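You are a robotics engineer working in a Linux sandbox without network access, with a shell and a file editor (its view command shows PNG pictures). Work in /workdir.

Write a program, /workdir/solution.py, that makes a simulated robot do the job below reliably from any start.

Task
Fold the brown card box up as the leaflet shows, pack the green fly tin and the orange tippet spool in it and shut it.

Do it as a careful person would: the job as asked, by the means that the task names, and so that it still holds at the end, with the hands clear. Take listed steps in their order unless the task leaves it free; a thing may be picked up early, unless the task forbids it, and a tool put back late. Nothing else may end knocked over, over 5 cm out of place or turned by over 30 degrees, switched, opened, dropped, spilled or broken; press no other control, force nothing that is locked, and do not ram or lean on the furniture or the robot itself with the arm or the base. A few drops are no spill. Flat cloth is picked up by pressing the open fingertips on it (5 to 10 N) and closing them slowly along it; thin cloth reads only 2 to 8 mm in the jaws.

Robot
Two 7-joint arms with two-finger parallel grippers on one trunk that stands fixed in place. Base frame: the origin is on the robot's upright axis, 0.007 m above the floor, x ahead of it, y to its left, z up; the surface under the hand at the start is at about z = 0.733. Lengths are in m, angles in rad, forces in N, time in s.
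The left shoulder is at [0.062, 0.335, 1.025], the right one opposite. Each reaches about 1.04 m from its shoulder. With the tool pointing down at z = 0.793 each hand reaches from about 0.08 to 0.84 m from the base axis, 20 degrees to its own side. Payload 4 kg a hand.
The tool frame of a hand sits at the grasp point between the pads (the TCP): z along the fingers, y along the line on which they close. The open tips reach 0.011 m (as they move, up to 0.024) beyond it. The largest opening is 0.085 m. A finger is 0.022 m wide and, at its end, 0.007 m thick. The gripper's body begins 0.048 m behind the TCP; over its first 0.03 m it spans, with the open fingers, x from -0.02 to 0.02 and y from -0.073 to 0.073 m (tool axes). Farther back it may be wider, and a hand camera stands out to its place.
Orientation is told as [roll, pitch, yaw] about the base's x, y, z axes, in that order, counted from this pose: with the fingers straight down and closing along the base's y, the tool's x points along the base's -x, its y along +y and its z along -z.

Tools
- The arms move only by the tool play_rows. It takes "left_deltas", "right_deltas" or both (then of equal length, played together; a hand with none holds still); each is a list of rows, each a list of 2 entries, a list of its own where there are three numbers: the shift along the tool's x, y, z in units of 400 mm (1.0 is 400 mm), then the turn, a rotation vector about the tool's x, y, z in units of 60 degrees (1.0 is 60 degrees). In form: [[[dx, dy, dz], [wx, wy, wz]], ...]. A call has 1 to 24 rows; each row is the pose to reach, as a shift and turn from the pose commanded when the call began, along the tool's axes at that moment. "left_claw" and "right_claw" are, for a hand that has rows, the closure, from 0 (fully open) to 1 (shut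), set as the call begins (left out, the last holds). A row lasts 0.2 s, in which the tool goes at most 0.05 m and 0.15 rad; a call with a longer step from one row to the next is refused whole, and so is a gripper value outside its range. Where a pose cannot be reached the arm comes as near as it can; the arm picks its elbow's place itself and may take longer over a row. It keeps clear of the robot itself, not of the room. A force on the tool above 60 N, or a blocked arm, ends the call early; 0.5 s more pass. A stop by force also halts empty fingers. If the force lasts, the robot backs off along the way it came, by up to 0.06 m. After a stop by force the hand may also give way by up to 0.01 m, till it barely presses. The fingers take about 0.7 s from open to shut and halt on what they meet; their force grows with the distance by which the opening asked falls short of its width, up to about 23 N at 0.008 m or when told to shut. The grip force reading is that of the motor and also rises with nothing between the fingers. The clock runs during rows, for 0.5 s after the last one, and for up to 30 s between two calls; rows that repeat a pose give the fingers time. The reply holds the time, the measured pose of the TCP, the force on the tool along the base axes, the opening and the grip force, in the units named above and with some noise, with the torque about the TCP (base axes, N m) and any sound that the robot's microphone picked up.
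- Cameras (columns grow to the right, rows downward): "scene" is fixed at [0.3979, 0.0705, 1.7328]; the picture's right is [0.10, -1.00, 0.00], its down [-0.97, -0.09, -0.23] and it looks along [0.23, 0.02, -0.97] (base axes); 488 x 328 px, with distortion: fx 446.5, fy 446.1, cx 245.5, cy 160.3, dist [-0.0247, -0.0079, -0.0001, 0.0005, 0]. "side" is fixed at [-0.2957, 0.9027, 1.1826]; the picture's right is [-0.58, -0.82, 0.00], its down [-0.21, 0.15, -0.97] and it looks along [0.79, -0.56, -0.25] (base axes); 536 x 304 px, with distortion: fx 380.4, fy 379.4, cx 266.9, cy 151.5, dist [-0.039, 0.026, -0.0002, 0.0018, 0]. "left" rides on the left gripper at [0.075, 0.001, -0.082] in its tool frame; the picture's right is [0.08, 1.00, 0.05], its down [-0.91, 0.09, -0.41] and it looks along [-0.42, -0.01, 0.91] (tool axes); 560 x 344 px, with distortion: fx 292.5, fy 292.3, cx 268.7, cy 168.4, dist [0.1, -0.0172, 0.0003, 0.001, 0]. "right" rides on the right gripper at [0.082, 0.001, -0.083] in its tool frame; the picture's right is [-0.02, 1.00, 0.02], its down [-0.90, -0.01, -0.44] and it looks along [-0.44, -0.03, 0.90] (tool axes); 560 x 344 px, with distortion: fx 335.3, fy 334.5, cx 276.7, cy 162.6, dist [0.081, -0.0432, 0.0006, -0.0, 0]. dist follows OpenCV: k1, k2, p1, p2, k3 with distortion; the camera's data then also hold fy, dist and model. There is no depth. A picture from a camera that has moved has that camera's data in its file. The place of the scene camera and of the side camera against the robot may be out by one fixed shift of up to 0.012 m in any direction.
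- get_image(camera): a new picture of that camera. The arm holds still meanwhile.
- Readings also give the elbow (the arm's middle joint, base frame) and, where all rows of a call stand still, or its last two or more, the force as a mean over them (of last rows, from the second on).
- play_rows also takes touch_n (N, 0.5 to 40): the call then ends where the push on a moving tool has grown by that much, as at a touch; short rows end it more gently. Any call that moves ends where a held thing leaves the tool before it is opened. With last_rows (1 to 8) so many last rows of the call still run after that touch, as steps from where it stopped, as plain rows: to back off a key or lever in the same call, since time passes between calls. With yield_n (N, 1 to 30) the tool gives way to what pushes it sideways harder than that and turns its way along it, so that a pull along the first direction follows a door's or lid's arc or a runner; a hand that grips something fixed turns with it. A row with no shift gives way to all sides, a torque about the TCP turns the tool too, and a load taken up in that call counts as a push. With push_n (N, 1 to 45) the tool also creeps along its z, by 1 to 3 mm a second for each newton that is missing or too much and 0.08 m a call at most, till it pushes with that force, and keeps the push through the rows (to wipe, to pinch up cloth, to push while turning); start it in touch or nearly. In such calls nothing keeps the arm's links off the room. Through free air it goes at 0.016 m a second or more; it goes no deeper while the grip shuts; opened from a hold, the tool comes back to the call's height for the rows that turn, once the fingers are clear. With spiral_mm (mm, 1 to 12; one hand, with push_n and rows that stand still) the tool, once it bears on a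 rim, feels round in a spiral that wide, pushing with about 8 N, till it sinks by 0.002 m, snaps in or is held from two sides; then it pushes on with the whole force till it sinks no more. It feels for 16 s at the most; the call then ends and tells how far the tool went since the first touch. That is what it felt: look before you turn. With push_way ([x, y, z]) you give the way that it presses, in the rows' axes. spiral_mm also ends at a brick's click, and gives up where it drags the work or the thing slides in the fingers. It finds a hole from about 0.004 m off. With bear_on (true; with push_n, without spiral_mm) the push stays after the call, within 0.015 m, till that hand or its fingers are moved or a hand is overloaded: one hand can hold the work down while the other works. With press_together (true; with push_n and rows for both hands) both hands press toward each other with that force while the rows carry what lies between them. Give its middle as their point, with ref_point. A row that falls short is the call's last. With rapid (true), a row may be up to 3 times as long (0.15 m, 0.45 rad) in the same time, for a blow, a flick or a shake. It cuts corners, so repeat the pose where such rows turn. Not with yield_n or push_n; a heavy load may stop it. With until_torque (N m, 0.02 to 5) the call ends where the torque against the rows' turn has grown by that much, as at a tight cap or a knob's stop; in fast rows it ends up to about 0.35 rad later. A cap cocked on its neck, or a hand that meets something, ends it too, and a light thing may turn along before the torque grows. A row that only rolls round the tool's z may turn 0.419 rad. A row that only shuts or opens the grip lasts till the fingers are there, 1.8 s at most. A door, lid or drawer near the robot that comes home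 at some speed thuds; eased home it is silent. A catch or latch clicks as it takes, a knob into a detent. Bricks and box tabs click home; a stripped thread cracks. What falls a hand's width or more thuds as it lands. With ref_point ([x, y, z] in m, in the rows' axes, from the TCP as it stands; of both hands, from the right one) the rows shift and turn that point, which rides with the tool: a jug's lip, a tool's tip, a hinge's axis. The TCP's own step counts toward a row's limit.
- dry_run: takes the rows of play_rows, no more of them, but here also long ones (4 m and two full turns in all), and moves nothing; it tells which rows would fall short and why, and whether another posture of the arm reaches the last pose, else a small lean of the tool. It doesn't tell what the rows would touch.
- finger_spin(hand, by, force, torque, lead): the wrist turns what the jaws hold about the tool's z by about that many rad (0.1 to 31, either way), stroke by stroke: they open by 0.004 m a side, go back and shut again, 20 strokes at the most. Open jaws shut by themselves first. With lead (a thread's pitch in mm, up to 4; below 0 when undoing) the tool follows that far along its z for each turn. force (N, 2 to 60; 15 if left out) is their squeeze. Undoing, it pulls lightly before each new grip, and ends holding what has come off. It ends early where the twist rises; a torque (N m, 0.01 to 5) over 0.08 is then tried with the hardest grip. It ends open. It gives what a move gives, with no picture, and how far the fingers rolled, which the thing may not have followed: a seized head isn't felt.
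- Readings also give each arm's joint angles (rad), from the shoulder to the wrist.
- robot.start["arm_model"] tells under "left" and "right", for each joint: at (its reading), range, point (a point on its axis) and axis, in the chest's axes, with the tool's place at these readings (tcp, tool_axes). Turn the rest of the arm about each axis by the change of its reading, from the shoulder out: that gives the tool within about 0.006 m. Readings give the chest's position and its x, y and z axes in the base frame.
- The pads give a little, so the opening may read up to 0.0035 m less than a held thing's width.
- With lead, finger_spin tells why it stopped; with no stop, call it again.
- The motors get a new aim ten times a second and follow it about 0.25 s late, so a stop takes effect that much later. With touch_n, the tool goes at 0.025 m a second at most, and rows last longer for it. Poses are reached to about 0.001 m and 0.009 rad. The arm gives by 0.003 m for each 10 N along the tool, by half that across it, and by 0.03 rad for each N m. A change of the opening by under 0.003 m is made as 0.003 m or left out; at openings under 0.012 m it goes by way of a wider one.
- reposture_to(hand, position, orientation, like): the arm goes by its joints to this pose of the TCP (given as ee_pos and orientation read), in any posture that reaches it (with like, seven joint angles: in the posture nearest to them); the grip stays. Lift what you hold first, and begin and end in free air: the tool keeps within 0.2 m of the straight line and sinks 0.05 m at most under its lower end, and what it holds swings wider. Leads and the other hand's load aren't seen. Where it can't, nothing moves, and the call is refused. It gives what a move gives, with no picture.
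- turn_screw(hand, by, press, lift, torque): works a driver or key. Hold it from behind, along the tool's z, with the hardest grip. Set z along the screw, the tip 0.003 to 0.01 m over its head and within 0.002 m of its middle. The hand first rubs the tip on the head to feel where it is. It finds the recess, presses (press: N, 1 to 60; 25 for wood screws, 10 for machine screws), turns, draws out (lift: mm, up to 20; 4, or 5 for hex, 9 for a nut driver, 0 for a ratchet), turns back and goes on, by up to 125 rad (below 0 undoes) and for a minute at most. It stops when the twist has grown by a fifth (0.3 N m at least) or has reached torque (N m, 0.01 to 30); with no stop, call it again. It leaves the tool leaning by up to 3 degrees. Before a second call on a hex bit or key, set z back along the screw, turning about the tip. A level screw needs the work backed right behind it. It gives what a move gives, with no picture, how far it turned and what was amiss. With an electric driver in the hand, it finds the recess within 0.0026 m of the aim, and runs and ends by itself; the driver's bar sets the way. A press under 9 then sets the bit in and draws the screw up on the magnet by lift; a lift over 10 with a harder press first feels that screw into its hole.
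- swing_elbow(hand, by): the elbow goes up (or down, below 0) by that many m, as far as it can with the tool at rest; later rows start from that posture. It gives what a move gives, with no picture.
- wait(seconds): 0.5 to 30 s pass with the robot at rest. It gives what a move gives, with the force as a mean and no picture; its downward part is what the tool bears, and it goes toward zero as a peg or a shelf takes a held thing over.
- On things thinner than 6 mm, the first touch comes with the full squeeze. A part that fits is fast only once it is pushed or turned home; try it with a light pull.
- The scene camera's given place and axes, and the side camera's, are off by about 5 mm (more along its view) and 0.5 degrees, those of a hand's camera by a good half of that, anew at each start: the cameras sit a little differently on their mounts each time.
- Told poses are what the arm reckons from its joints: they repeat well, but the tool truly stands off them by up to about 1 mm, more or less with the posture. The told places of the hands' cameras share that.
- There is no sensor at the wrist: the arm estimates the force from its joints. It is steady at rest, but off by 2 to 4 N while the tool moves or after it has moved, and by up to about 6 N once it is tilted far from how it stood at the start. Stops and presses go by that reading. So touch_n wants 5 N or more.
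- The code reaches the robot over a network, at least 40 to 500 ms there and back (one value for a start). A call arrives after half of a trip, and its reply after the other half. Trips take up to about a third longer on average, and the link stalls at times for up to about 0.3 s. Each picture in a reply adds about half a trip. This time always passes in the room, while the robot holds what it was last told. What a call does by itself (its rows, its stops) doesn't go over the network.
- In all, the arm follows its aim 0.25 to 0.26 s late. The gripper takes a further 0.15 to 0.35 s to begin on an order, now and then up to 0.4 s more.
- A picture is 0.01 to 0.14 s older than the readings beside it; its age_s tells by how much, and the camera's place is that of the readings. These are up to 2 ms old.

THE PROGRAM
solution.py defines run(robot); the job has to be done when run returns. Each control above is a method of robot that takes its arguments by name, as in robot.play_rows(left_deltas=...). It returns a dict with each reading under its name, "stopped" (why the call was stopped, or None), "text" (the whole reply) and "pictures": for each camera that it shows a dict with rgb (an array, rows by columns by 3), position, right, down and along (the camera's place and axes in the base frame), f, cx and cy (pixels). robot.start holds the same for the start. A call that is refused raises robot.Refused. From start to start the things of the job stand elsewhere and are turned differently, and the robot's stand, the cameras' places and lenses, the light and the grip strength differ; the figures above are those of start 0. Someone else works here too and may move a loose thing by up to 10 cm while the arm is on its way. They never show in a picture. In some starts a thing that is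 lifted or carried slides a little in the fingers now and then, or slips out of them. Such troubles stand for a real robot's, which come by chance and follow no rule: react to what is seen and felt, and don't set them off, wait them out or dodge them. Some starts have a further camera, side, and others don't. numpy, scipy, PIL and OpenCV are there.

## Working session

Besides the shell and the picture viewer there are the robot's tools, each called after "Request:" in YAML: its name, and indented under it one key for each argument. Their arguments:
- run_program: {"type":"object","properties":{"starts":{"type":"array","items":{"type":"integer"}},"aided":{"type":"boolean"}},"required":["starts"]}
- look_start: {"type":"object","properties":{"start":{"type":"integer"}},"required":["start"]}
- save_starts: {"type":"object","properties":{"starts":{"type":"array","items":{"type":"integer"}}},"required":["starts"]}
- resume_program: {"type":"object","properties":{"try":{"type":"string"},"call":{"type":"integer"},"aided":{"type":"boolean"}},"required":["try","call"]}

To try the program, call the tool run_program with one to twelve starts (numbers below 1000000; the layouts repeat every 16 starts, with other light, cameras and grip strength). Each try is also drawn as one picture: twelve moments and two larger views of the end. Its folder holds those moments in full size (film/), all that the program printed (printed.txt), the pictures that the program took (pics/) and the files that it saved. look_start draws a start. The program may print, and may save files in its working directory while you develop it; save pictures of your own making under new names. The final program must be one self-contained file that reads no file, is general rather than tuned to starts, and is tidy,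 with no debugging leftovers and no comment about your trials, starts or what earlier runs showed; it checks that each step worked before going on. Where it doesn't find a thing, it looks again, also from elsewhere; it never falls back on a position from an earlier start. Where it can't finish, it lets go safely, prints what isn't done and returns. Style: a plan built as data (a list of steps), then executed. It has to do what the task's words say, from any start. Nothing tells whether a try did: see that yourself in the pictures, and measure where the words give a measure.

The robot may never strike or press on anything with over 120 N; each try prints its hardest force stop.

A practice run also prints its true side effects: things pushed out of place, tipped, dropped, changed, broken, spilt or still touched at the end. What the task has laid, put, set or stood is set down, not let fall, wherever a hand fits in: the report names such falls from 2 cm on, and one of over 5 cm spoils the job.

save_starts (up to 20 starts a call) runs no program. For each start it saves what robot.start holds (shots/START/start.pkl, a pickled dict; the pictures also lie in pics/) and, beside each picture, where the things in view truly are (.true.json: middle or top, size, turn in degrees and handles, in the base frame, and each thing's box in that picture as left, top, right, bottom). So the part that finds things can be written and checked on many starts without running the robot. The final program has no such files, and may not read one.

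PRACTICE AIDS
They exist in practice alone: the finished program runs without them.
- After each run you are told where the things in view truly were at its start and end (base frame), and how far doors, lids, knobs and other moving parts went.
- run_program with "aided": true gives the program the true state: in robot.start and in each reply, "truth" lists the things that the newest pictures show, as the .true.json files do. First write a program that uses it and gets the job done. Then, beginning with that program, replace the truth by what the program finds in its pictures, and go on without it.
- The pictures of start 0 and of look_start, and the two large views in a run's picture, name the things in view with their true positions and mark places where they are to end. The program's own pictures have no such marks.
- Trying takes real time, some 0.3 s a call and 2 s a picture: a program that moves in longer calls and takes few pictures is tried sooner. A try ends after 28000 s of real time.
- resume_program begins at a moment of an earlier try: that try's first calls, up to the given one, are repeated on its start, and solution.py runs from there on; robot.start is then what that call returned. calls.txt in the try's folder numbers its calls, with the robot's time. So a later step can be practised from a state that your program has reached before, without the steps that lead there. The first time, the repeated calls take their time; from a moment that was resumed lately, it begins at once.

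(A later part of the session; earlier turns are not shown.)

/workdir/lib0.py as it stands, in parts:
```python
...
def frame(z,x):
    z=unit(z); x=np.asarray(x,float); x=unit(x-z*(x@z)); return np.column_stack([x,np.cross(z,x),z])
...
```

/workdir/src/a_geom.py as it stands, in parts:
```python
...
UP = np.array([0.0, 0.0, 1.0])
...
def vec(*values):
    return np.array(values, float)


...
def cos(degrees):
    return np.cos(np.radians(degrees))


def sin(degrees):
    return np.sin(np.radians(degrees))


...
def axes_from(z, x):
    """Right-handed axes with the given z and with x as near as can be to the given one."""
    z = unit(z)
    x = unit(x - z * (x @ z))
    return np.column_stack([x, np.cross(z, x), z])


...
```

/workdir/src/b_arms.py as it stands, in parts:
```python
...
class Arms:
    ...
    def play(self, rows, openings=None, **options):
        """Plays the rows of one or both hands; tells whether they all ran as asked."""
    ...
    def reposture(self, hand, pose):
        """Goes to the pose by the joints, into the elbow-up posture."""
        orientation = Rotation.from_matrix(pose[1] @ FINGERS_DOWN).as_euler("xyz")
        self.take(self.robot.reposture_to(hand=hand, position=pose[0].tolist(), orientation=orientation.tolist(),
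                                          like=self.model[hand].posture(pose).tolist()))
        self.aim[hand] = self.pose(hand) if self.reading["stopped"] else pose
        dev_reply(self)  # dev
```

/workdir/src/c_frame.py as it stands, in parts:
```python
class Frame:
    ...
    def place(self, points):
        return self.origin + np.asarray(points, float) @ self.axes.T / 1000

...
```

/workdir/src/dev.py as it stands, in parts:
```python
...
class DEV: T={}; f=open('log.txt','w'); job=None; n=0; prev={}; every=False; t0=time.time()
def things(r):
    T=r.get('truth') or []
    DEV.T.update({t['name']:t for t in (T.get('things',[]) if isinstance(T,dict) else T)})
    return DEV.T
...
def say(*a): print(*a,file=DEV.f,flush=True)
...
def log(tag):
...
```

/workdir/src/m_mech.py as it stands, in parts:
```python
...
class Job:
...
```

```bash
cd /workdir && cat v/e_wings.py; echo -------; cat v/e_back.py; echo -------; cat v/e_close.py; echo ------; tail -45 runs/028_start10/solution.py; cat cam.py tr.py mont.py
```

```text
def flatten(self, role, hinge, out, length, first, attitude, angle=172, dwell=8):
    legs = [(hinge + out * (length + 8) - self.edge(first, out, 0) + 2 * UP, first, 120)]
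    for a in range(20, 80, 10):
        legs.append((hinge + out * (length * cos(a) - 1) + UP * max(2, length * sin(a) - 14) - self.edge(first, out, 0), first, 70))
    self.go(role, legs); log('70')
    radius = length - 14
    edge = corner(attitude, -out - 0.05 * UP)
    legs = [(hinge + out * (radius * cos(a) + 1.5 * sin(a)) + UP * (1.5 + radius * sin(a) - 1.5 * cos(a)) - edge, attitude, 70)
            for a in np.linspace(75, angle, 9)]
    self.go(role, legs[:6]); log('bent')
    self.go(role, legs[6:]); log('bent')
    self.bear({role: vec(np.nan, np.nan, 9)})
    self.arms.wait(dwell); log('dwelt')
    self.go(role, [(tip, att, 120) for tip, att, _ in legs[::-2]] + [(hinge + out * 14 + UP * (length + 12) - edge, attitude, 150)])
    log('released')

def run(robot):
    j=Job(robot)
    try:
        for side in (-1,1):
            out,hinge=vec(side,0,0),vec(side*86.9,198,0)
            att=leaning('B',22)
            j.go('B',j.over('B',vec(side*140,240,70),att,70))
            if j.tip('F')[2]<15: j.let_go('F')
            j.sense()
            j.hold('F',(-side*25,170),lean=15,height=30 if j.tip('F')[2]<30 else 80)
            j.hook('B',hinge,out,45,att,0)
            j.sense()
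            flatten(j,'B',hinge,out,45,att,att)
            j.go('B',[(vec(side*100,250,70),att,200)])
        j.let_go('F'); j.sense()
        j.hold('F',(0,150),lean=15,height=12)
        out,hinge=vec(0,1,0),vec(0,237,0)
        j.go('B',[(vec(0,300,70),leaning('B',0),200)])
        j.hook('B',hinge,out,46,leaning('B',0),0)
        j.sense()
        flatten(j,'B',hinge,out,46,leaning('B',0),leaning('B',10))
        j.let_go('F'); j.go('F',[(vec(0,150,90),leaning('F',15),200),(vec(0,30,110),leaning('F',25),200)]); j.go('B',[(vec(0,320,110),leaning('B',25),200)]); log('end')
        snap('F','B','scene')
    except GiveUp as e: say('GIVEUP',e)
-------
def leg(y,z,lean,speed=80,x=0):
    att=leaning('B',lean)
    return vec(x,y,z)+11*att[:,0],att,speed
def fleg(y,z,lean,speed=60,x=0):
    att=leaning('F',lean)
    return vec(x,y,z)+11*att[:,0],att,speed
def on(a,along,off): return 64+along*cos(a)-off*sin(a),1.5+along*sin(a)+off*cos(a)
def flap(phi,th,d,off=1.5):
    b=th-phi
    return 64-118*cos(phi)-d*cos(b)-off*sin(b),56.7+118*sin(phi)-d*sin(b)+off*cos(b)
def crease(self, role, hinge, out, length, attitude, angle=104, dwell=2):
    legs = [(hinge + out * (length + 8) - self.edge(attitude, out, 0) + 2 * UP, attitude, 120)]
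    for a in range(20, 80, 10):
        legs.append((hinge + out * (length * cos(a) - 1) + UP * max(2, length * sin(a) - 14) - self.edge(attitude, out, 0), attitude, 70))
    radius = length - 14
    edge = corner(attitude, -out - 0.05 * UP)
    legs += [(hinge + out * (radius * cos(a) + 1.5 * sin(a)) + UP * (1.5 + radius * sin(a) - 1.5 * cos(a)) - edge, attitude, 70) for a in np.linspace(75, angle, 4)]
    self.go(role, legs); log('bent')
    self.arms.wait(dwell); log('dwelt')
    self.go(role, [(hinge + out * (length-5) + UP * (length - 8) - edge, attitude, 100),(hinge + out * (length-5) + UP * 70 - edge, attitude, 150)])
    log('released')
def back(j):
    j.let_go('F'); j.sense()
    j.hold('F',(-40,0),height=80)
    def wing(a,off=20,speed=80): return vec(86.9-off*0.2,*on(a,124+(off-20)*0.6,off)),leaning('B',33-1.1*a,-11),speed
    j.go('B',j.over('B',*wing(0,60)[:2],height=70)+[wing(0)],26); j.arms.grip(j.hand['B'],0); log('grip')
    for a in (10,20,30,40,50):
        j.go('B',[wing(a)]); log('a %d'%a)
    j.arms.wait(2)
    j.go('B',[wing(40),wing(30),wing(21)]); log('back')
    j.arms.grip(j.hand['B'],26); log('open')
    j.go('B',[wing(20,70,150),leg(275,150,30,200)]); j.go('B',[leg(275,30,35,200),leg(221,15,35,120)],0); log('behind')
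    for a,l in [(12,35),(22,35),(35,35),(48,35),(60,35),(72,32),(84,30)]:
        j.go('B',[leg(*on(a,157,-1.5),l,100)]); log('push %d'%a)
    for a,r in [(86,145),(88,90),(96,45)]:
        j.go('B',[leg(*on(a,r,-1.5),30,100)]); log('push %d'%a)
    j.arms.wait(3); log('w')
    j.go('B',[leg(*on(a,r,-1.5),30,120) for a,r in [(88,90),(84,145),(70,150),(55,155),(40,160)]]); log('rel')
def run(robot):
    j=Job(robot)
    try:
        base=j.aimed('B')[0]-46*(vec(0,cos(40)-1,sin(40))); att=leaning('B',0)
        tip,fa=j.aimed('F')
        j.arms.play({j.hand['B']:j.rows('B',[(base+46*vec(0,cos(a)-1,sin(a)-(a-40)*0.003),att,40) for a in (45,50,55,60)]),j.hand['F']:j.rows('F',[(tip-vec(0,6,0),fa,10)])}); log('60')
        j.go('B',[leg(237+32*cos(104),33,3,60)]); log('104')
        j.arms.wait(2)
        j.go('B',[leg(275,36,3),leg(275,70,3)]); log('rel')
        back(j)
        j.let_go('F'); j.sense()
        j.go('F',j.over('F',*fleg(-72,48,33)[:2],75)+[fleg(-65,48,33,30)]); log('stop')
        snap('scene')
        j.go('B',[leg(*on(a,r,-1.5),30,100) for a,r in [(55,155),(70,150),(84,145),(86,90)]]); log('up')
        for a in (0,15,30,42,52):
            d=35
            j.go('B',[leg(64-d*sin(a)+1.5*cos(a)-6,56.7+d*cos(a)+1.5*sin(a)-3*sin(a),30-a/6,40)]); log('a %d'%a)
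        j.go('F',[fleg(-100,50,33,100),fleg(-110,140,20,150),fleg(*flap(37,55,16,15),15,100)]); log('over')
        j.go('F',[fleg(*flap(35,62,16),15,40)]); log('on flap')
        j.go('B',[leg(50,90,22),leg(85,70,25),leg(80,46,28),leg(62,46,28,40)]); log('behind')
        for phi,th,lead in [(34,75,2),(33,90,5),(31,106,8),(26,106,8),(21,106,8),(16,103,6),(12.5,98,5)]:
            y,z=flap(phi,th,16)
            j.arms.play({j.hand['F']:j.rows('F',[fleg(y+lead,z,15,30)]),j.hand['B']:j.rows('B',[leg(65.5-lead,46,28,20)])}); log('tuck %d %d'%(phi,th))
        j.arms.wait(3)
        j.go('F',[fleg(-64,68,15,30)]); log('off flap')
        j.go('F',[fleg(-64,110,15,100),fleg(-25,110,15,100)]); log('above')
        for z in (85,75,66,62):
            j.go('F',[fleg(-27,z,15,40)]); log('z %d'%z)
        j.arms.wait(8); log('w')
        j.go('B',[leg(80,50,28,30),leg(150,130,25,150)]); log('B off')
        for z in (68,75,90,130):
            j.go('F',[fleg(-27,z,15,40)]); log('z %d'%z)
        j.go('F',[fleg(-150,130,25,150)]); log('off')
        snap('F','B','scene')
    except GiveUp as e: say('GIVEUP',e)
-------
def leg(y,z,lean,speed=80,x=0):
    att=leaning('B',lean)
    return vec(x,y,z)+11*att[:,0],att,speed
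def fleg(y,z,lean,speed=60,x=0):
    att=leaning('F',lean)
    return vec(x,y,z)+11*att[:,0],att,speed
def on(a,along,off): return 64+along*cos(a)-off*sin(a),1.5+along*sin(a)+off*cos(a)
def flap(phi,th,d,off=1.5):
    b=th-phi
    return 64-118*cos(phi)-d*cos(b)-off*sin(b),56.7+118*sin(phi)-d*sin(b)+off*cos(b)
def run(robot):
    j=Job(robot)
    def front(y,z,lean=32,speed=80):
        att=lengthwise('B',lean)
        return vec(0,y+50*cos(lean),z-50*sin(lean)),att,speed
    def rear(y,z,lean=32,speed=40):
        att=lengthwise('B',lean)
        return vec(0,y-42.5*cos(lean),z+42.5*sin(lean)),att,speed
    def both(f,b):
        rf,rb=j.rows('F',[f]),j.rows('B',[b]); n=max(len(rf),len(rb))
        j.arms.play({j.hand[r]:between(j.arms.aim[j.hand[r]],R[-1],np.linalg.norm(R[-1][0]-j.arms.aim[j.hand[r]][0])/(n-.5)+1e-9) for r,R in (('F',rf),('B',rb))})
    try:
        j.go('F',[fleg(-67,53,33,30),fleg(-65,53,33,30)])
        j.go('B',[front(205,105)],85); log('turned')
        j.go('B',[front(*on(a,r,-1.5),32,100) for a,r in [(50,157),(70,155),(84,150)]]); log('up')
        for a in (0,20,40,55):
            d=90-a/4
            j.go('B',[front(64-d*sin(a)+1.5*cos(a)-2,56.7+d*cos(a)+1.5*sin(a),32,60)]); log('a %d'%a)
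        j.go('B',[rear(74,52),rear(66,51)]); log('straddle')
        j.go('F',[fleg(-100,55,33,100),fleg(-105,120,20,120),fleg(*flap(29,57,33,12),15,100)]); log('over')
        for y,z,by,bz,l in [(-68,99,66,51,32),(-60,92,65,51,32),(-52,86,64,50,32),(-44,81,63,49,32),(-44,73,63,46,31),(-46,66,63,44,28),(-53,66,63,43,24),(-60,66,64,43,21)]:
            both(fleg(y,z,15,30),rear(by,bz,l)); log('tuck %d %d'%(y,z))
        j.go('F',[fleg(-66,68,15,60),fleg(-66,95,15,100),fleg(-35,95,25,100)]); log('above')
        for z in (76,68,62):
            j.go('F',[fleg(-32,z,25,40)]); log('z %d'%z)
        j.arms.wait(8); log('w')
        j.go('B',[rear(75,50,24),rear(190,130,25,150)]); log('B off')
        for z in (70,77,90,130):
            j.go('F',[fleg(-32,z,25,40)]); log('z %d'%z)
        j.go('F',[fleg(-150,130,25,150)]); log('off')
        j.arms.wait(8); log('w')
        snap('F','B','scene')
    except GiveUp as e: say('GIVEUP',e)
------
    def front2(self):
        def leg(y, z, lean, across, speed=60):
            return vec(0, y - across * cos(lean), z - across * sin(lean)), lengthwise("F", lean), speed

        def carried(wall, lean, reach=24):
            return leg(-64.1 - 58.6 * cos(wall) - reach * sin(lean), 1.5 + 58.6 * sin(wall) + reach * cos(lean), lean, 0, 50)
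        self.arms.wait(4)
        self.go("F", [carried(58, 10)]); log('relaxed')
        self.arms.grip(self.hand["F"], 46); log('open')
        self.go("F", [leg(-112, 120, 10, 0, 150), (vec(0, -175, 115), leaning("F", 25), 150)]); log('off')
        self.let_go("B")
        self.sense()
        self.hold("B", (0, 52), height=12)

    def roll(self):
        def leg(y, z, lean, across, speed=50):
            return vec(0, y - across * cos(lean), z - across * sin(lean)), leaning("F", lean), speed
        self.sense()
        self.go("F", [leg(-150, 70, 30, 11, 150)], 0); log('p3')
        for y, z, lean, a in [(-105, 74, 30, 11), (-80, 84, 30, 11), (-56, 82, 28, 11), (-36, 74, 22, 11), (-36, 68, 15, -11), (-42, 62, 12, -11), (-44, 54, 10, -11), (-44, 44, 6, -11), (-42, 34, 3, -11), (-43, 25, 0, -11), (-49, 20, -3, -11), (-56, 20, -3, -11), (-62, 20, -3, -11), (-68, 20, -3, -11), (-74, 20, -3, -11), (-50, 20, -3, -11), (-40, 25, -3, -11), (-40, 100, 0, -11), (-130, 100, 20, -11)]:
            self.go("F", [leg(y, z, lean, a)]); log('p3 %d %d %d' % (y, z, lean))
def run(robot):
    j=Job(robot)
    def leg(y, z, lean, across=-11, speed=40):
        return vec(0, y - across * cos(lean), z - across * sin(lean)), leaning("F", lean), speed
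    try:
        j.bear({'B':vec(0,0,40)},1)
        for y,z in [(-39,12),(-36,5),(-46,5)]:
            j.go('F',[leg(y,z,-2)]); log('p %d %d'%(y,z))
        for y,z,l in [(-54,6,-3),(-60,7,-5),(-66,9,-8),(-70,9,-8),(-74,9,-8)]:
            tip,att=j.aimed('B')
            j.arms.play({j.hand['F']:j.rows('F',[leg(y,z,l)]*2),j.hand['B']:j.rows('B',[(tip+vec(0,2,0),att,20)])}); log('p %d %d'%(y,z))
        for y,z,l in [(-55,9,-8),(-45,12,-2),(-40,40,0),(-45,70,5)]:
            j.go('F',[leg(y,z,l)]); log('p %d %d'%(y,z))
        j.bear({'B':vec(0,0,25)},2)
        att=leaning('F',5)
        j.go('F',[(vec(0,-50,66),att,100)])
        for z in range(58,30,-4):
            j.go('F',[(vec(0,-50,z),att,20)]*2); log('z %d'%z)
            if j.force('F')[2]>40: break
        j.arms.wait(4); log('w')
        j.go('F',[(vec(0,-50,100),att,80)]); log('up')
        j.let_go('B'); j.go('B',[(vec(0,120,110),leaning('B',35),150)]); j.go('F',[(vec(0,-150,110),leaning('F',20),150)]); log('end')
        snap('B')
    except GiveUp as e: say('GIVEUP',e)
import numpy as np,cv2
def project(p,X):
    X=np.asarray(X,float)-p['position']
    z=X@p['along'];x=X@p['right']/z;y=X@p['down']/z
    k1,k2,p1,p2,k3=p.get('dist',[0]*5)
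    r2=x*x+y*y;d=1+k1*r2+k2*r2*r2+k3*r2**3
    u=x*d+2*p1*x*y+p2*(r2+2*x*x);v=y*d+p1*(r2+2*y*y)+2*p2*x*y
    uv=np.stack([u*p['f']+p['cx'],v*p.get('fy',p['f'])+p['cy']],-1)
    uv[(z<=0)|(r2>2)]=-1e4
    return uv
import json,pickle,glob,numpy as np
def truth(s):
    T={}
    for f in glob.glob(f'shots/{s}/pics/*.true.json'):
        for t in json.load(open(f))['things']: T[t['name']]=t
    return T
if __name__=='__main__':
  for s in range(16):
    T=truth(s); d=pickle.load(open(f'shots/{s}/start.pkl','rb'))
    b=T['brown card box']
    print(s,b['centre'],b['size'],b['yaw'],b['foot_top_z'],T['brown card box inside']['size'],[ (T[k]['centre'],T[k]['size'],T[k]['yaw'],T[k]['tilt']) for k in ('green fly tin','orange tippet spool') if k in T])
    print('    ',d['left_ee_pos'],d['right_ee_pos'],d['chest position'],d['pictures']['scene']['position'],d['pictures']['scene']['f'],d['pictures']['left']['f'],d['pictures']['right']['f'],[k for k in T if 'brown' not in k])
  for s in (0,1,2,6):
    T=truth(s);b=T['brown card box']
    c=np.array(b['centre'][:2]);ax=np.array(T['brown card box front wall']['pivot'][:2])-np.array(T['brown card box lid flap']['pivot'][:2]);ax/=np.linalg.norm(ax)
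    R=np.array([[ax[1],-ax[0]],ax])*-1
    print(s,np.degrees(np.arctan2(R[0,1],R[0,0])))
    for k,t in sorted(T.items()):
        if 'pivot' in t:
            f=lambda p:np.round(R@(np.array(p[:2])-c)*1000,1)
            print('  ',k[15:],'c',f(t['centre']),'p',f(t['pivot']),'h',[f(h) for h in t.get('handles',[])],t['now'],t['shut_open'])
import sys,cv2,numpy as np,os
# usage: mont.py out cols scale rot files...
out,cols,sc,rot=sys.argv[1],int(sys.argv[2]),float(sys.argv[3]),int(sys.argv[4])
ims=[]
for f in sys.argv[5:]:
    im=cv2.imread(f)
    if rot: im=im[::-1,::-1].copy()
    im=cv2.resize(im,None,fx=sc,fy=sc,interpolation=cv2.INTER_CUBIC if sc>1 else cv2.INTER_AREA)
    cv2.putText(im,os.path.basename(f)[:-4],(4,14),0,0.45,(0,0,255),1)
    ims.append(im)
H=max(i.shape[0] for i in ims);W=max(i.shape[1] for i in ims)
rows=(len(ims)+cols-1)//cols
o=np.zeros((H*rows,W*cols,3),np.uint8)
for k,i in enumerate(ims): o[k//cols*H:k//cols*H+i.shape[0],k%cols*W:k%cols*W+i.shape[1]]=i
cv2.imwrite(out,o)
```

```bash
cd /workdir && cat runs/038_start10/log.txt | cut -c1-220; ls runs; du -sh runs; df -h /workdir | tail -1
```

```text
#233 427s turned: F[-0.1 -74.2 47.0]f[2 0 2] B[-0.6 247.1 78.0]f[-1 2 -2]w85 box[-0 1 1]176 BW=44 FL=57 FW=90 IW=85 LBE=88 LS=90 LW=103 RBE=88 RS=90 RW=100 WT=94 
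#234 430s up: F[-0.1 -74.3 47.1]f[2 -0 2] B[0.4 124.5 123.2]f[-2 2 -2]w85 box[1 1 1]176 BW=82 LBE=89 LID=4 RBE=89 
#235 431s a 0: F[-0.1 -74.3 47.1]f[2 -0 2] B[0.2 106.6 120.0]f[-2 1 -2]w85 box[1 1 1]176 BW=88 
#236 432s a 20: F[-0.1 -74.7 47.1]f[2 -1 2] B[-0.0 77.6 110.3]f[-3 3 -1]w85 box[-0 1 1]176 BW=90 LBE=90 LID=19 RBE=90 
#237 434s a 40: F[0.0 -74.4 47.2]f[2 -1 2] B[0.6 54.8 91.4]f[-2 3 0]w85 box[1 1 1]176 LID=40 
#238 435s a 55: F[-0.1 -74.2 47.2]f[2 -0 2] B[0.1 43.3 74.7]f[-1 2 1]w85 box[-0 1 1]177 LID=54 
#239 436s straddle: F[-0.1 -74.6 47.1]f[2 -3 2] B[0.4 30.7 72.9]f[-0 2 0]w86 box[-0 1 1]176 LID=60 
#240 438s over: F[-0.1 -84.5 106.1]f[-1 -1 -1] B[-0.0 30.6 73.2]f[-1 1 1]w85 box[0 -2 1]177 LID=59 
#241 439s tuck -68 99: F[0.3 -78.9 96.4]f[-0 -3 2] B[0.1 30.8 72.9]f[-1 1 0]w85 box[0 -1 1]177 FL=62 
#242 440s tuck -60 92: F[0.0 -71.3 89.2]f[0 -3 3] B[0.3 30.1 73.0]f[-1 2 -0]w85 box[0 -0 1]176 FL=78 LID=60 
#243 441s tuck -52 86: F[-0.5 -63.0 83.3]f[1 -4 1] B[-0.2 29.2 72.9]f[-1 3 1]w85 box[-0 1 1]176 FL=94 LID=61 
#244 442s tuck -44 81: F[-0.3 -55.6 78.8]f[1 -4 1] B[-0.2 29.5 71.7]f[-0 5 2]w85 box[-0 1 1]177 FL=110 LID=62 
#245 443s tuck -44 73: F[0.1 -55.3 71.3]f[-1 -5 2] B[-0.5 29.5 67.9]f[-1 5 2]w85 box[-0 1 1]177 FL=113 LID=65 
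#246 444s tuck -46 66: F[0.5 -57.1 63.6]f[-0 -4 0] B[-0.2 27.4 64.0]f[-1 3 2]w85 box[1 -0 1]176 LID=69 
#247 445s tuck -53 66: F[0.3 -64.0 62.5]f[1 -1 -0] B[-0.3 25.7 61.2]f[-1 4 3]w86 box[1 -0 1]177 FL=102 LID=73 
#248 446s tuck -60 66: F[0.1 -70.8 63.5]f[-0 -1 0] B[0.1 24.8 58.3]f[-0 2 1]w85 box[1 -3 1]177 BW=89 FL=97 LID=78 
#249 448s above: F[-0.1 -44.5 90.6]f[-0 -1 1] B[-0.0 25.4 57.8]f[-0 2 0]w85 box[1 -3 1]177 BW=88 FL=96 LID=80 
#250 449s z 76: F[0.2 -42.1 72.0]f[1 -0 1] B[-0.2 25.4 57.2]f[-1 1 -1]w85 box[1 -2 1]177 FL=91 LID=88 
#251 450s z 68: F[-0.5 -42.3 63.1]f[2 0 1] B[-0.3 25.1 57.5]f[-1 1 -1]w85 box[0 -3 1]177 FL=88 LID=92 
#252 451s z 62: F[-0.7 -41.9 58.3]f[1 -2 1] B[-0.3 25.2 57.4]f[-1 1 -1]w85 box[0 -3 1]177 FL=86 LID=94 
#253 459s w: F[-0.7 -41.9 58.2]f[1 -2 1] B[-0.3 25.2 57.4]f[-1 1 -1]w85 box[0 -3 1]177  
#254 462s B off: F[-0.6 -41.7 57.1]f[1 -1 0] B[0.8 152.4 147.7]f[-2 1 0]w85 box[0 -3 1]177  
#255 462s z 70: F[-0.3 -42.2 65.4]f[2 -2 0] B[0.7 152.0 147.2]f[-2 1 0]w85 box[0 -3 1]177  
#256 463s z 77: F[0.2 -42.1 72.7]f[2 -0 1] B[0.7 152.0 147.3]f[-2 1 0]w85 box[0 -3 1]177  
#257 464s z 90: F[0.3 -41.6 85.5]f[0 -2 -1] B[0.7 152.0 147.3]f[-2 1 0]w85 box[0 -3 1]177  
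#258 466s z 130: F[0.2 -41.6 126.1]f[1 -0 -1] B[0.7 152.0 147.2]f[-2 1 0]w85 box[0 -3 1]177  
#259 467s off: F[0.2 -160.0 125.7]f[2 -0 1] B[0.7 152.0 147.3]f[-2 1 0]w85 box[0 -3 1]177  
#260 476s w: F[0.2 -159.9 125.7]f[2 -0 1] B[0.7 152.1 147.2]f[-2 1 0]w85 box[0 -3 1]177  
002_start1
003_start0
004_start0
005_start0
006_start0
007_start0
008_start0
009_start0
010_start0
011_start0
013_start10
014_start10
015_start10
016_start10
017_start10
018_start10
019_start10
020_start10
021_start10
022_start10
023_start10
024_start10
025_start10
026_start10
027_start10
028_start10
029_start10
030_start10
031_start10
032_start10
033_start10
034_start10
035_start10
036_start10
037_start10
038_start10
183M	runs
/dev/vda        252G  1.6G   80G   2% /
```

View /workdir/start0/pics/000_scene.png

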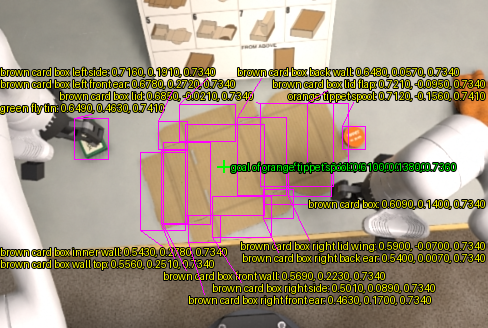

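```bash
cd /workdir && python3 tr.py 2>&1 | head -32 | cut -c1-330; ls runs/038_start10 runs/038_start10/pics; ls shots/0 shots/0/pics; python3 -c "
import json;print(json.dumps(json.load(open('shots/0/pics/000_scene.true.json')))[:2500])"
```

```text
0 [0.609, 0.14, 0.734] [0.183, 0.128, 0.003] -155.0 [0.733, 0.736] [0.156, 0.091] [([0.649, 0.463, 0.741], [0.086, 0.054, 0.016], 33.0, 0), ([0.712, -0.156, 0.741], [0.051, 0.051, 0.016], -63.0, 0)]
     [0.5786, 0.3974, 1.0015] [0.5261, -0.1359, 0.9693] [-0.0001, -0.0001, 1.025] [0.3979 0.0705 1.7328] 446.5 292.5 335.3 ['green fly tin', 'orange tippet spool']
1 [0.538, 0.149, 0.746] [0.183, 0.128, 0.003] 5.0 [0.744, 0.747] [0.156, 0.091] [([0.669, 0.453, 0.753], [0.084, 0.052, 0.017], -81.0, 0), ([0.671, -0.252, 0.752], [0.055, 0.055, 0.015], -86.0, 0)]
     [0.5335, 0.3571, 0.999] [0.3734, -0.0458, 1.0574] [-0.0, -0.0001, 1.0247] [0.3113 0.0224 1.781 ] 444.7 295.9 309.7 ['green fly tin', 'orange tippet spool']
2 [0.537, 0.127, 0.742] [0.183, 0.128, 0.003] 147.0 [0.741, 0.744] [0.156, 0.091] [([0.634, 0.462, 0.749], [0.078, 0.049, 0.017], -20.0, 0), ([0.595, -0.199, 0.749], [0.053, 0.053, 0.017], -118.0, 0)]
     [0.4709, 0.271, 1.033] [0.524, -0.1446, 1.0061] [0.0001, -0.0001, 1.0248] [0.2018 0.1406 1.7268] 460.1 320.0 346.1 ['green fly tin', 'orange tippet spool']
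3 [0.632, -0.01, 0.738] [0.183, 0.128, 0.003] 174.0 [0.737, 0.74] [0.156, 0.091] [([0.731, 0.26, 0.744], [0.079, 0.05, 0.015], 143.0, 0), ([0.691, -0.388, 0.745], [0.056, 0.056, 0.016], -111.0, 0)]
     [0.4386, 0.1378, 1.0563] [0.5032, -0.204, 0.9733] [0.0002, 0.0002, 1.0248] [0.3703 0.0873 1.7158] 405.0 325.0 293.8 ['green fly tin', 'orange tippet spool']
4 [0.522, 0.113, 0.74] [0.183, 0.128, 0.003] 176.0 [0.739, 0.742] [0.156, 0.091] [([0.516, 0.496, 0.747], [0.079, 0.049, 0.017], -11.0, 0), ([0.675, -0.141, 0.746], [0.052, 0.052, 0.015], -40.0, 0)]
     [0.4665, 0.3924, 1.029] [0.5294, -0.1235, 1.0085] [0.0001, -0.0001, 1.0249] [ 0.2712 -0.0412  1.7233] 435.0 325.2 309.7 ['green fly tin', 'orange tippet spool']
5 [0.547, -0.087, 0.748] [0.183, 0.128, 0.003] 157.0 [0.746, 0.749] [0.156, 0.091] [([0.64, 0.277, 0.754], [0.074, 0.047, 0.015], 83.0, 0), ([0.57, -0.399, 0.754], [0.053, 0.053, 0.015], -111.0, 0)]
     [0.5169, 0.1681, 0.9914] [0.4921, -0.2311, 1.0186] [0.0, 0.0, 1.0248] [0.5303 0.0539 1.7728] 273.1 329.3 309.1 ['green fly tin', 'orange tippet spool']
6 [0.586, 0.143, 0.74] [0.183, 0.128, 0.003] -167.0 [0.738, 0.741] [0.156, 0.091] [([0.667, 0.492, 0.747], [0.075, 0.047, 0.017], -61.0, 0), ([0.727, -0.22, 0.746], [0.055, 0.055, 0.015], -76.0, 0)]
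     [0.324, 0.7218, 1.0264] [0.4665, -0.5741, 1.0202] [0.0, 0.0001, 1.0248] [0.1624 0.015  1.9617] 442.1 325.3 353.4 ['green fly tin', 'orange tippet spool', 'orange t-shirt', 'folded blue t-shirt']
7 [0.586, 0.046, 0.742] [0.183, 0.128, 0.003] 174.0 [0.74, 0.743] [0.156, 0.091] [([0.646, 0.337, 0.748], [0.077, 0.048, 0.016], -15.0, 0), ([0.69, -0.264, 0.748], [0.053, 0.053, 0.016], -111.0, 0)]
     [0.4253, 0.1747, 1.078] [0.502, -0.2068, 0.9733] [0.0, 0.0001, 1.025] [ 0.3311 -0.0134  1.7166] 432.1 357.4 293.2 ['green fly tin', 'orange tippet spool']
8 [0.552, -0.052, 0.738] [0.183, 0.128, 0.003] 157.0 [0.737, 0.74] [0.156, 0.091] [([0.703, 0.244, 0.745], [0.082, 0.051, 0.017], 77.0, 0), ([0.583, -0.398, 0.745], [0.055, 0.055, 0.016], -118.0, 0)]
     [0.531, 0.1139, 1.0223] [0.5019, -0.3009, 0.9904] [0.0, 0.0, 1.0248] [ 0.3346 -0.1582  1.7502] 318.3 359.8 314.2 ['green fly tin', 'orange tippet spool']
9 [0.493, -0.05, 0.745] [0.183, 0.128, 0.003] -166.0 [0.744, 0.747] [0.156, 0.091] [([0.67, 0.271, 0.751], [0.074, 0.047, 0.015], 158.0, 0), ([0.591, -0.373, 0.752], [0.054, 0.054, 0.017], -91.0, 0)]
     [0.437, 0.1428, 1.0772] [0.4901, -0.235, 1.0532] [-0.0, 0.0001, 1.0248] [ 0.6387 -0.03    1.7798] 403.7 344.9 294.2 ['green fly tin', 'orange tippet spool']
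10 [0.519, 0.074, 0.735] [0.183, 0.128, 0.003] 176.0 [0.733, 0.736] [0.156, 0.091] [([0.593, 0.405, 0.741], [0.079, 0.049, 0.016], -45.0, 0), ([0.659, -0.314, 0.741], [0.054, 0.054, 0.016], -74.0, 0)]
     [0.5012, 0.2842, 1.0658] [0.5226, -0.1489, 1.0309] [0.0001, -0.0, 1.0247] [ 0.2634 -0.0103  1.7702] 442.1 337.2 319.9 ['green fly tin', 'orange tippet spool']
11 [0.584, 0.055, 0.741] [0.183, 0.128, 0.003] 164.0 [0.74, 0.743] [0.156, 0.091] [([0.674, 0.374, 0.748], [0.081, 0.051, 0.016], 170.0, 0), ([0.676, -0.225, 0.748], [0.053, 0.053, 0.016], -125.0, 0)]
     [0.5358, 0.3252, 0.9832] [0.5036, -0.2041, 1.0139] [0.0001, 0.0001, 1.0248] [0.3676 0.0104 1.7328] 451.0 280.7 348.0 ['green fly tin', 'orange tippet spool']
12 [0.487, 0.263, 0.744] [0.183, 0.128, 0.003] 163.0 [0.742, 0.745] [0.156, 0.091] [([0.521, 0.589, 0.751], [0.082, 0.052, 0.017], 91.0, 0), ([0.611, -0.15, 0.751], [0.056, 0.056, 0.017], -93.0, 0)]
     [0.4546, 0.4322, 1.0772] [0.3758, -0.0114, 1.0577] [-0.0002, -0.0002, 1.0248] [0.2203 0.0164 1.7509] 408.9 332.6 293.2 ['green fly tin', 'orange tippet spool']
13 [0.564, 0.126, 0.751] [0.183, 0.128, 0.003] 158.0 [0.749, 0.752] [0.156, 0.091] [([0.681, 0.352, 0.757], [0.074, 0.046, 0.016], 47.0, 0), ([0.593, -0.298, 0.757], [0.056, 0.056, 0.016], -87.0, 0)]
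     [0.4908, 0.2328, 1.0581] [0.5336, -0.1026, 1.0074] [-0.0001, 0.0001, 1.0247] [0.3793 0.0271 1.7525] 339.0 331.5 288.5 ['green fly tin', 'orange tippet spool']
14 [0.576, 0.211, 0.739] [0.183, 0.128, 0.003] -164.0 [0.738, 0.741] [0.156, 0.091] [([0.634, 0.478, 0.746], [0.084, 0.053, 0.016], 69.0, 0), ([0.693, -0.18, 0.746], [0.055, 0.055, 0.016], -50.0, 0)]
     [0.5401, 0.4216, 1.0448] [0.4858, -0.5411, 1.078] [0.0, 0.0, 1.0249] [ 0.2117 -0.3111  2.1852] 442.1 306.6 366.6 ['green fly tin', 'orange tippet spool', 'orange t-shirt']
15 [0.599, -0.155, 0.746] [0.183, 0.128, 0.003] 128.0 [0.744, 0.747] [0.156, 0.091] [([0.783, 0.121, 0.752], [0.078, 0.049, 0.015], -67.0, 0), ([0.7, -0.493, 0.753], [0.05, 0.05, 0.017], -88.0, 0)]
     [0.474, 0.5608, 1.057] [0.5414, -0.3748, 0.9917] [-0.0, -0.0002, 1.0247] [0.3439 0.1338 1.891 ] 358.2 313.5 308.2 ['green fly tin', 'orange tippet spool', 'box leaflet']
runs/038_start10:
calls.txt
film
film.png
log.txt
pics
printed.txt
solution.py
state.jsonl

runs/038_start10/pics:
279_scene.json
279_scene.png
311_left.json
311_left.png
312_right.json
312_right.png
313_scene.json
313_scene.png
shots/0:
pics
start.pkl

shots/0/pics:
000_left.json
000_left.png
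000_left.true.json
000_right.json
000_right.png
000_right.true.json
000_scene.json
000_scene.png
000_scene.true.json
000_side.json
000_side.png
000_side.true.json
{"time_s": 0.0, "things": [{"name": "brown card box", "centre": [0.609, 0.14, 0.734], "size": [0.183, 0.128, 0.003], "yaw": -155.0, "tilt": 0, "foot_top_z": [0.733, 0.736], "box": [185, 124, 264, 215]}, {"name": "green fly tin", "centre": [0.649, 0.463, 0.741], "size": [0.086, 0.054, 0.016], "yaw": 33.0, "tilt": 0, "foot_top_z": [0.733, 0.749], "box": [74, 118, 108, 159]}, {"name": "brown card box inside", "top": [0.61, 0.138, 0.736], "size": [0.156, 0.091], "yaw": -155.0}, {"name": "orange tippet spool", "centre": [0.712, -0.156, 0.741], "size": [0.051, 0.051, 0.016], "yaw": -63.0, "tilt": 0, "foot_top_z": [0.733, 0.749], "box": [342, 126, 365, 149]}, {"name": "brown card box right lid wing", "centre": [0.59, -0.07, 0.734], "handles": [[0.579, -0.09, 0.734]], "moves": "turns", "axis": [-0.43, 0.9, 0.0], "pivot": [0.607, -0.059, 0.734], "now": 0.0, "shut_open": [90.0, 0.0], "box": [288, 170, 331, 196]}, {"name": "brown card box right back ear", "centre": [0.54, 0.007, 0.734], "handles": [[0.554, -0.011, 0.734]], "moves": "turns", "axis": [-0.9, -0.43, 0.0], "pivot": [0.527, 0.034, 0.734], "now": 0.0, "shut_open": [90.0, 0.0], "box": [263, 189, 293, 218]}, {"name": "brown card box inner wall", "centre": [0.543, 0.278, 0.734], "handles": [[0.535, 0.295, 0.734]], "moves": "turns", "axis": [0.9, 0.43, 0.0], "pivot": [0.555, 0.254, 0.734], "now": -0.0, "shut_open": [90.0, 0.0], "box": [140, 152, 185, 230]}, {"name": "brown card box wall top", "centre": [0.556, 0.251, 0.734], "moves": "turns", "axis": [0.9, 0.43, 0.0], "pivot": [0.558, 0.247, 0.734], "now": -0.0, "shut_open": [90.0, 0.0], "box": [161, 150, 187, 223]},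 {"name": "brown card box lid", "centre": [0.685, -0.021, 0.734], "moves": "turns", "axis": [-0.9, -0.43, 0.0], "pivot": [0.66, 0.032, 0.734], "now": -0.0, "shut_open": [90.0, 0.0], "box": [260, 103, 333, 186]}, {"name": "brown card box lid flap", "centre": [0.721, -0.095, 0.734], "handles": [[0.728, -0.109, 0.734]], "moves": "turns", "axis": [-0.9, -0.43, 0.0], "pivot": [0.711, -0.074, 0.734], "now": -0.0, "shut_open": [90.0, 0.0], "box": [307, 103, 348, 167]}, {"name": "brown card box left front ear", "centre": [0.678, 0.272, 0.734], "handles": [[0.658, 0.288, 0.734]], "moves": "turns", "axis": [0.9, 0.43, 0.0], "pivot": [0.691, 0.246, 0.734], "now": -0.0, "shut_open": [90.0, 0.0], "box": [158, 121, 187, 149]}, {"name": "brown card box front wall", "centre": [0.569, 0.223, 0.734], "moves": "turns", "axis": [0.9, 0.43, 0.0], "pivot": [0.581, 0.198,
```

```bash
cd /workdir && python3 mont.py /tmp/m.png 3 0.9 1 shots/0/pics/000_left.png shots/0/pics/000_right.png shots/1/pics/000_right.png shots/15/pics/000_right.png shots/10/pics/000_left.png shots/10/pics/000_right.png runs/038_start10/pics/311_left.png runs/038_start10/pics/312_right.png runs/029_start10/pics/*left.png; ls runs/029_start10/pics runs/027_start10/pics runs/004_start0 runs/004_start0/pics
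```

```text
runs/004_start0:
P.pkl
calls.txt
film
film.png
pics
printed.txt
solution.py

runs/004_start0/pics:
000_left.json
000_left.png
000_right.json
000_right.png
000_scene.json
000_scene.png
000_side.json
000_side.png
003_right.json
003_right.png
006_right.json
006_right.png
008_right.json
008_right.png
010_right.json
010_right.png
014_left.json
014_left.png
017_left.json
017_left.png
022_right.json
022_right.png
025_right.json
025_right.png
027_right.json
027_right.png
029_right.json
029_right.png
032_right.json
032_right.png
034_right.json
034_right.png
036_right.json
036_right.png
039_right.json
039_right.png
041_right.json
041_right.png
043_right.json
043_right.png
046_right.json
046_right.png
048_right.json
048_right.png

runs/027_start10/pics:
173_left.json
173_left.png
190_right.json
190_right.png
191_left.json
191_left.png
192_scene.json
192_scene.png

runs/029_start10/pics:
250_left.json
250_left.png
251_right.json
251_right.png
252_scene.json
252_scene.png
```

View /tmp/m.png

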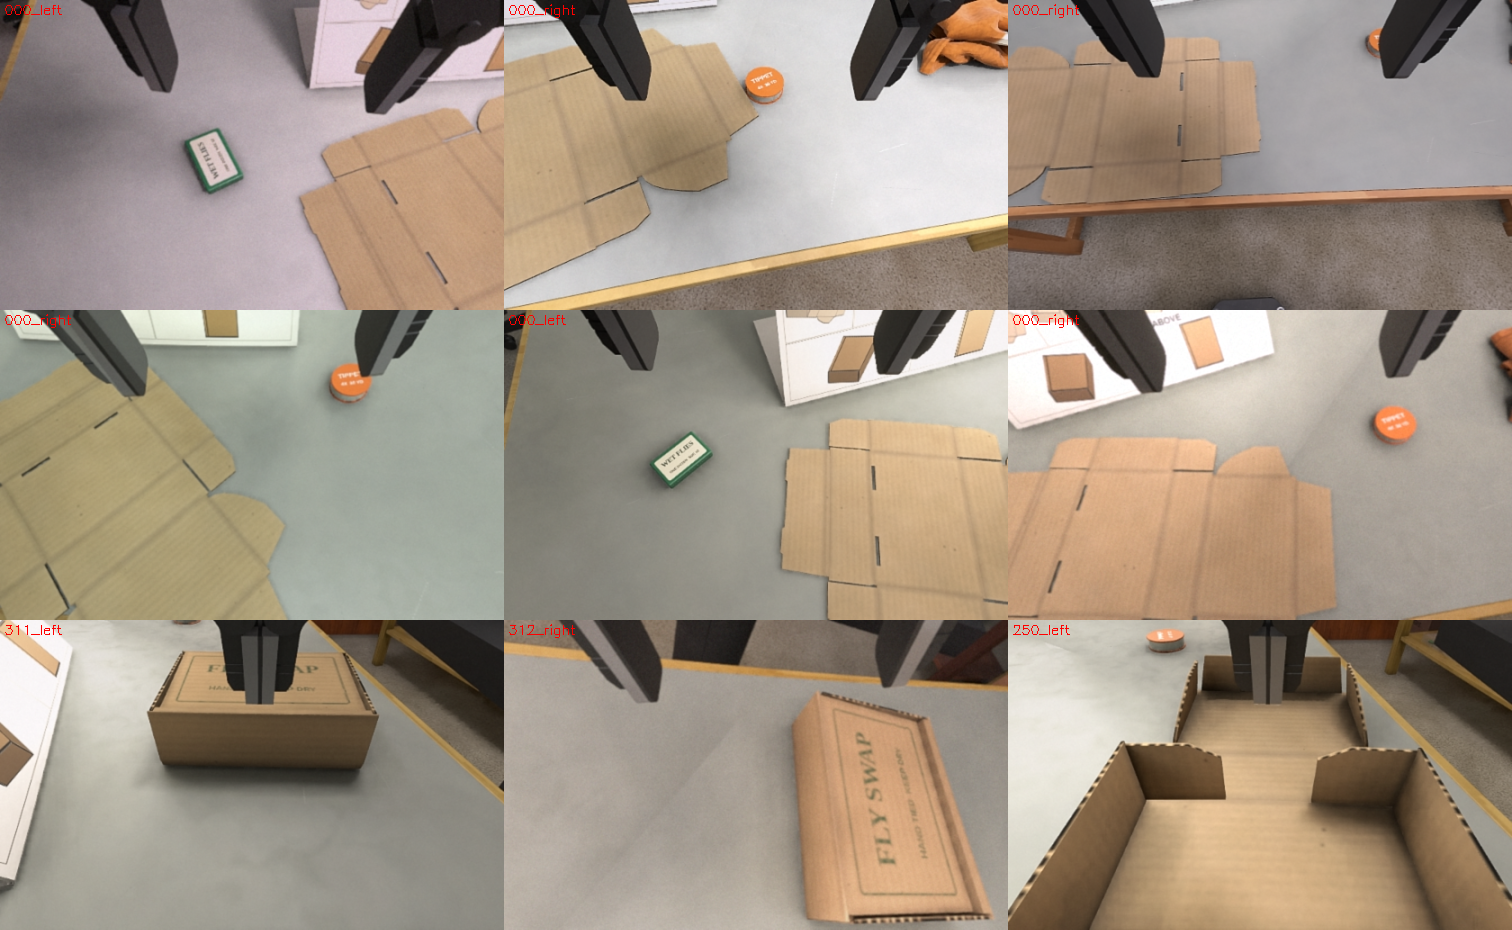

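```bash
cd /workdir && cat > e1.py <<'E'
def run(robot):
    j=Job(robot)
    S=[]
    def shoot(tag,cams):
        for c in cams:
            r=robot.get_image(camera=c); DEV.n+=1
            things(r)
            S.append(dict(tag=tag,cam=c,pic=r['pictures'][c],keys=list(r),r={k:v for k,v in j.arms.reading.items() if k.startswith(('left_','right_'))}))
    try:
        for h,s in (('left',1),('right',-1)):
            j.arms.reposture(h,(vec(0.45,s*0.48,1.04),axes_from(vec(0,-s*0.1,-1),vec(0,s,0)))); log('rep')
        shoot('survey',['left','right','scene'])
        c=j.frame.place(vec(0,50,0)); c[0]=min(c[0],0.56)
        for k,(dx,dy,z,yaw,lean) in enumerate([(0,0.17,0.2,0,10),(-0.08,0.13,0.17,80,0),(0,0.13,0.17,20,-12)]):
            rows={}
            for h,s in (('left',1),('right',-1)):
                x=vec(-sin(yaw),s*cos(yaw),0)
                rows[h]=j.arms.rows(h,[(c+vec(dx,s*(dy+(0.05 if lean<0 else 0)),z),axes_from(-UP-x*np.tan(np.radians(lean)),x))],200)
            j.arms.play(rows); log('v%d'%k)
            shoot('v%d'%k,['left','right'])
    except GiveUp as e: say('GIVEUP',e)
    pickle.dump(dict(S=S,start=robot.start,T=DEV.T),open('P.pkl','wb'))
    say('real',time.time()-DEV.t0)
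E
./B
```

```text
(no output)
```

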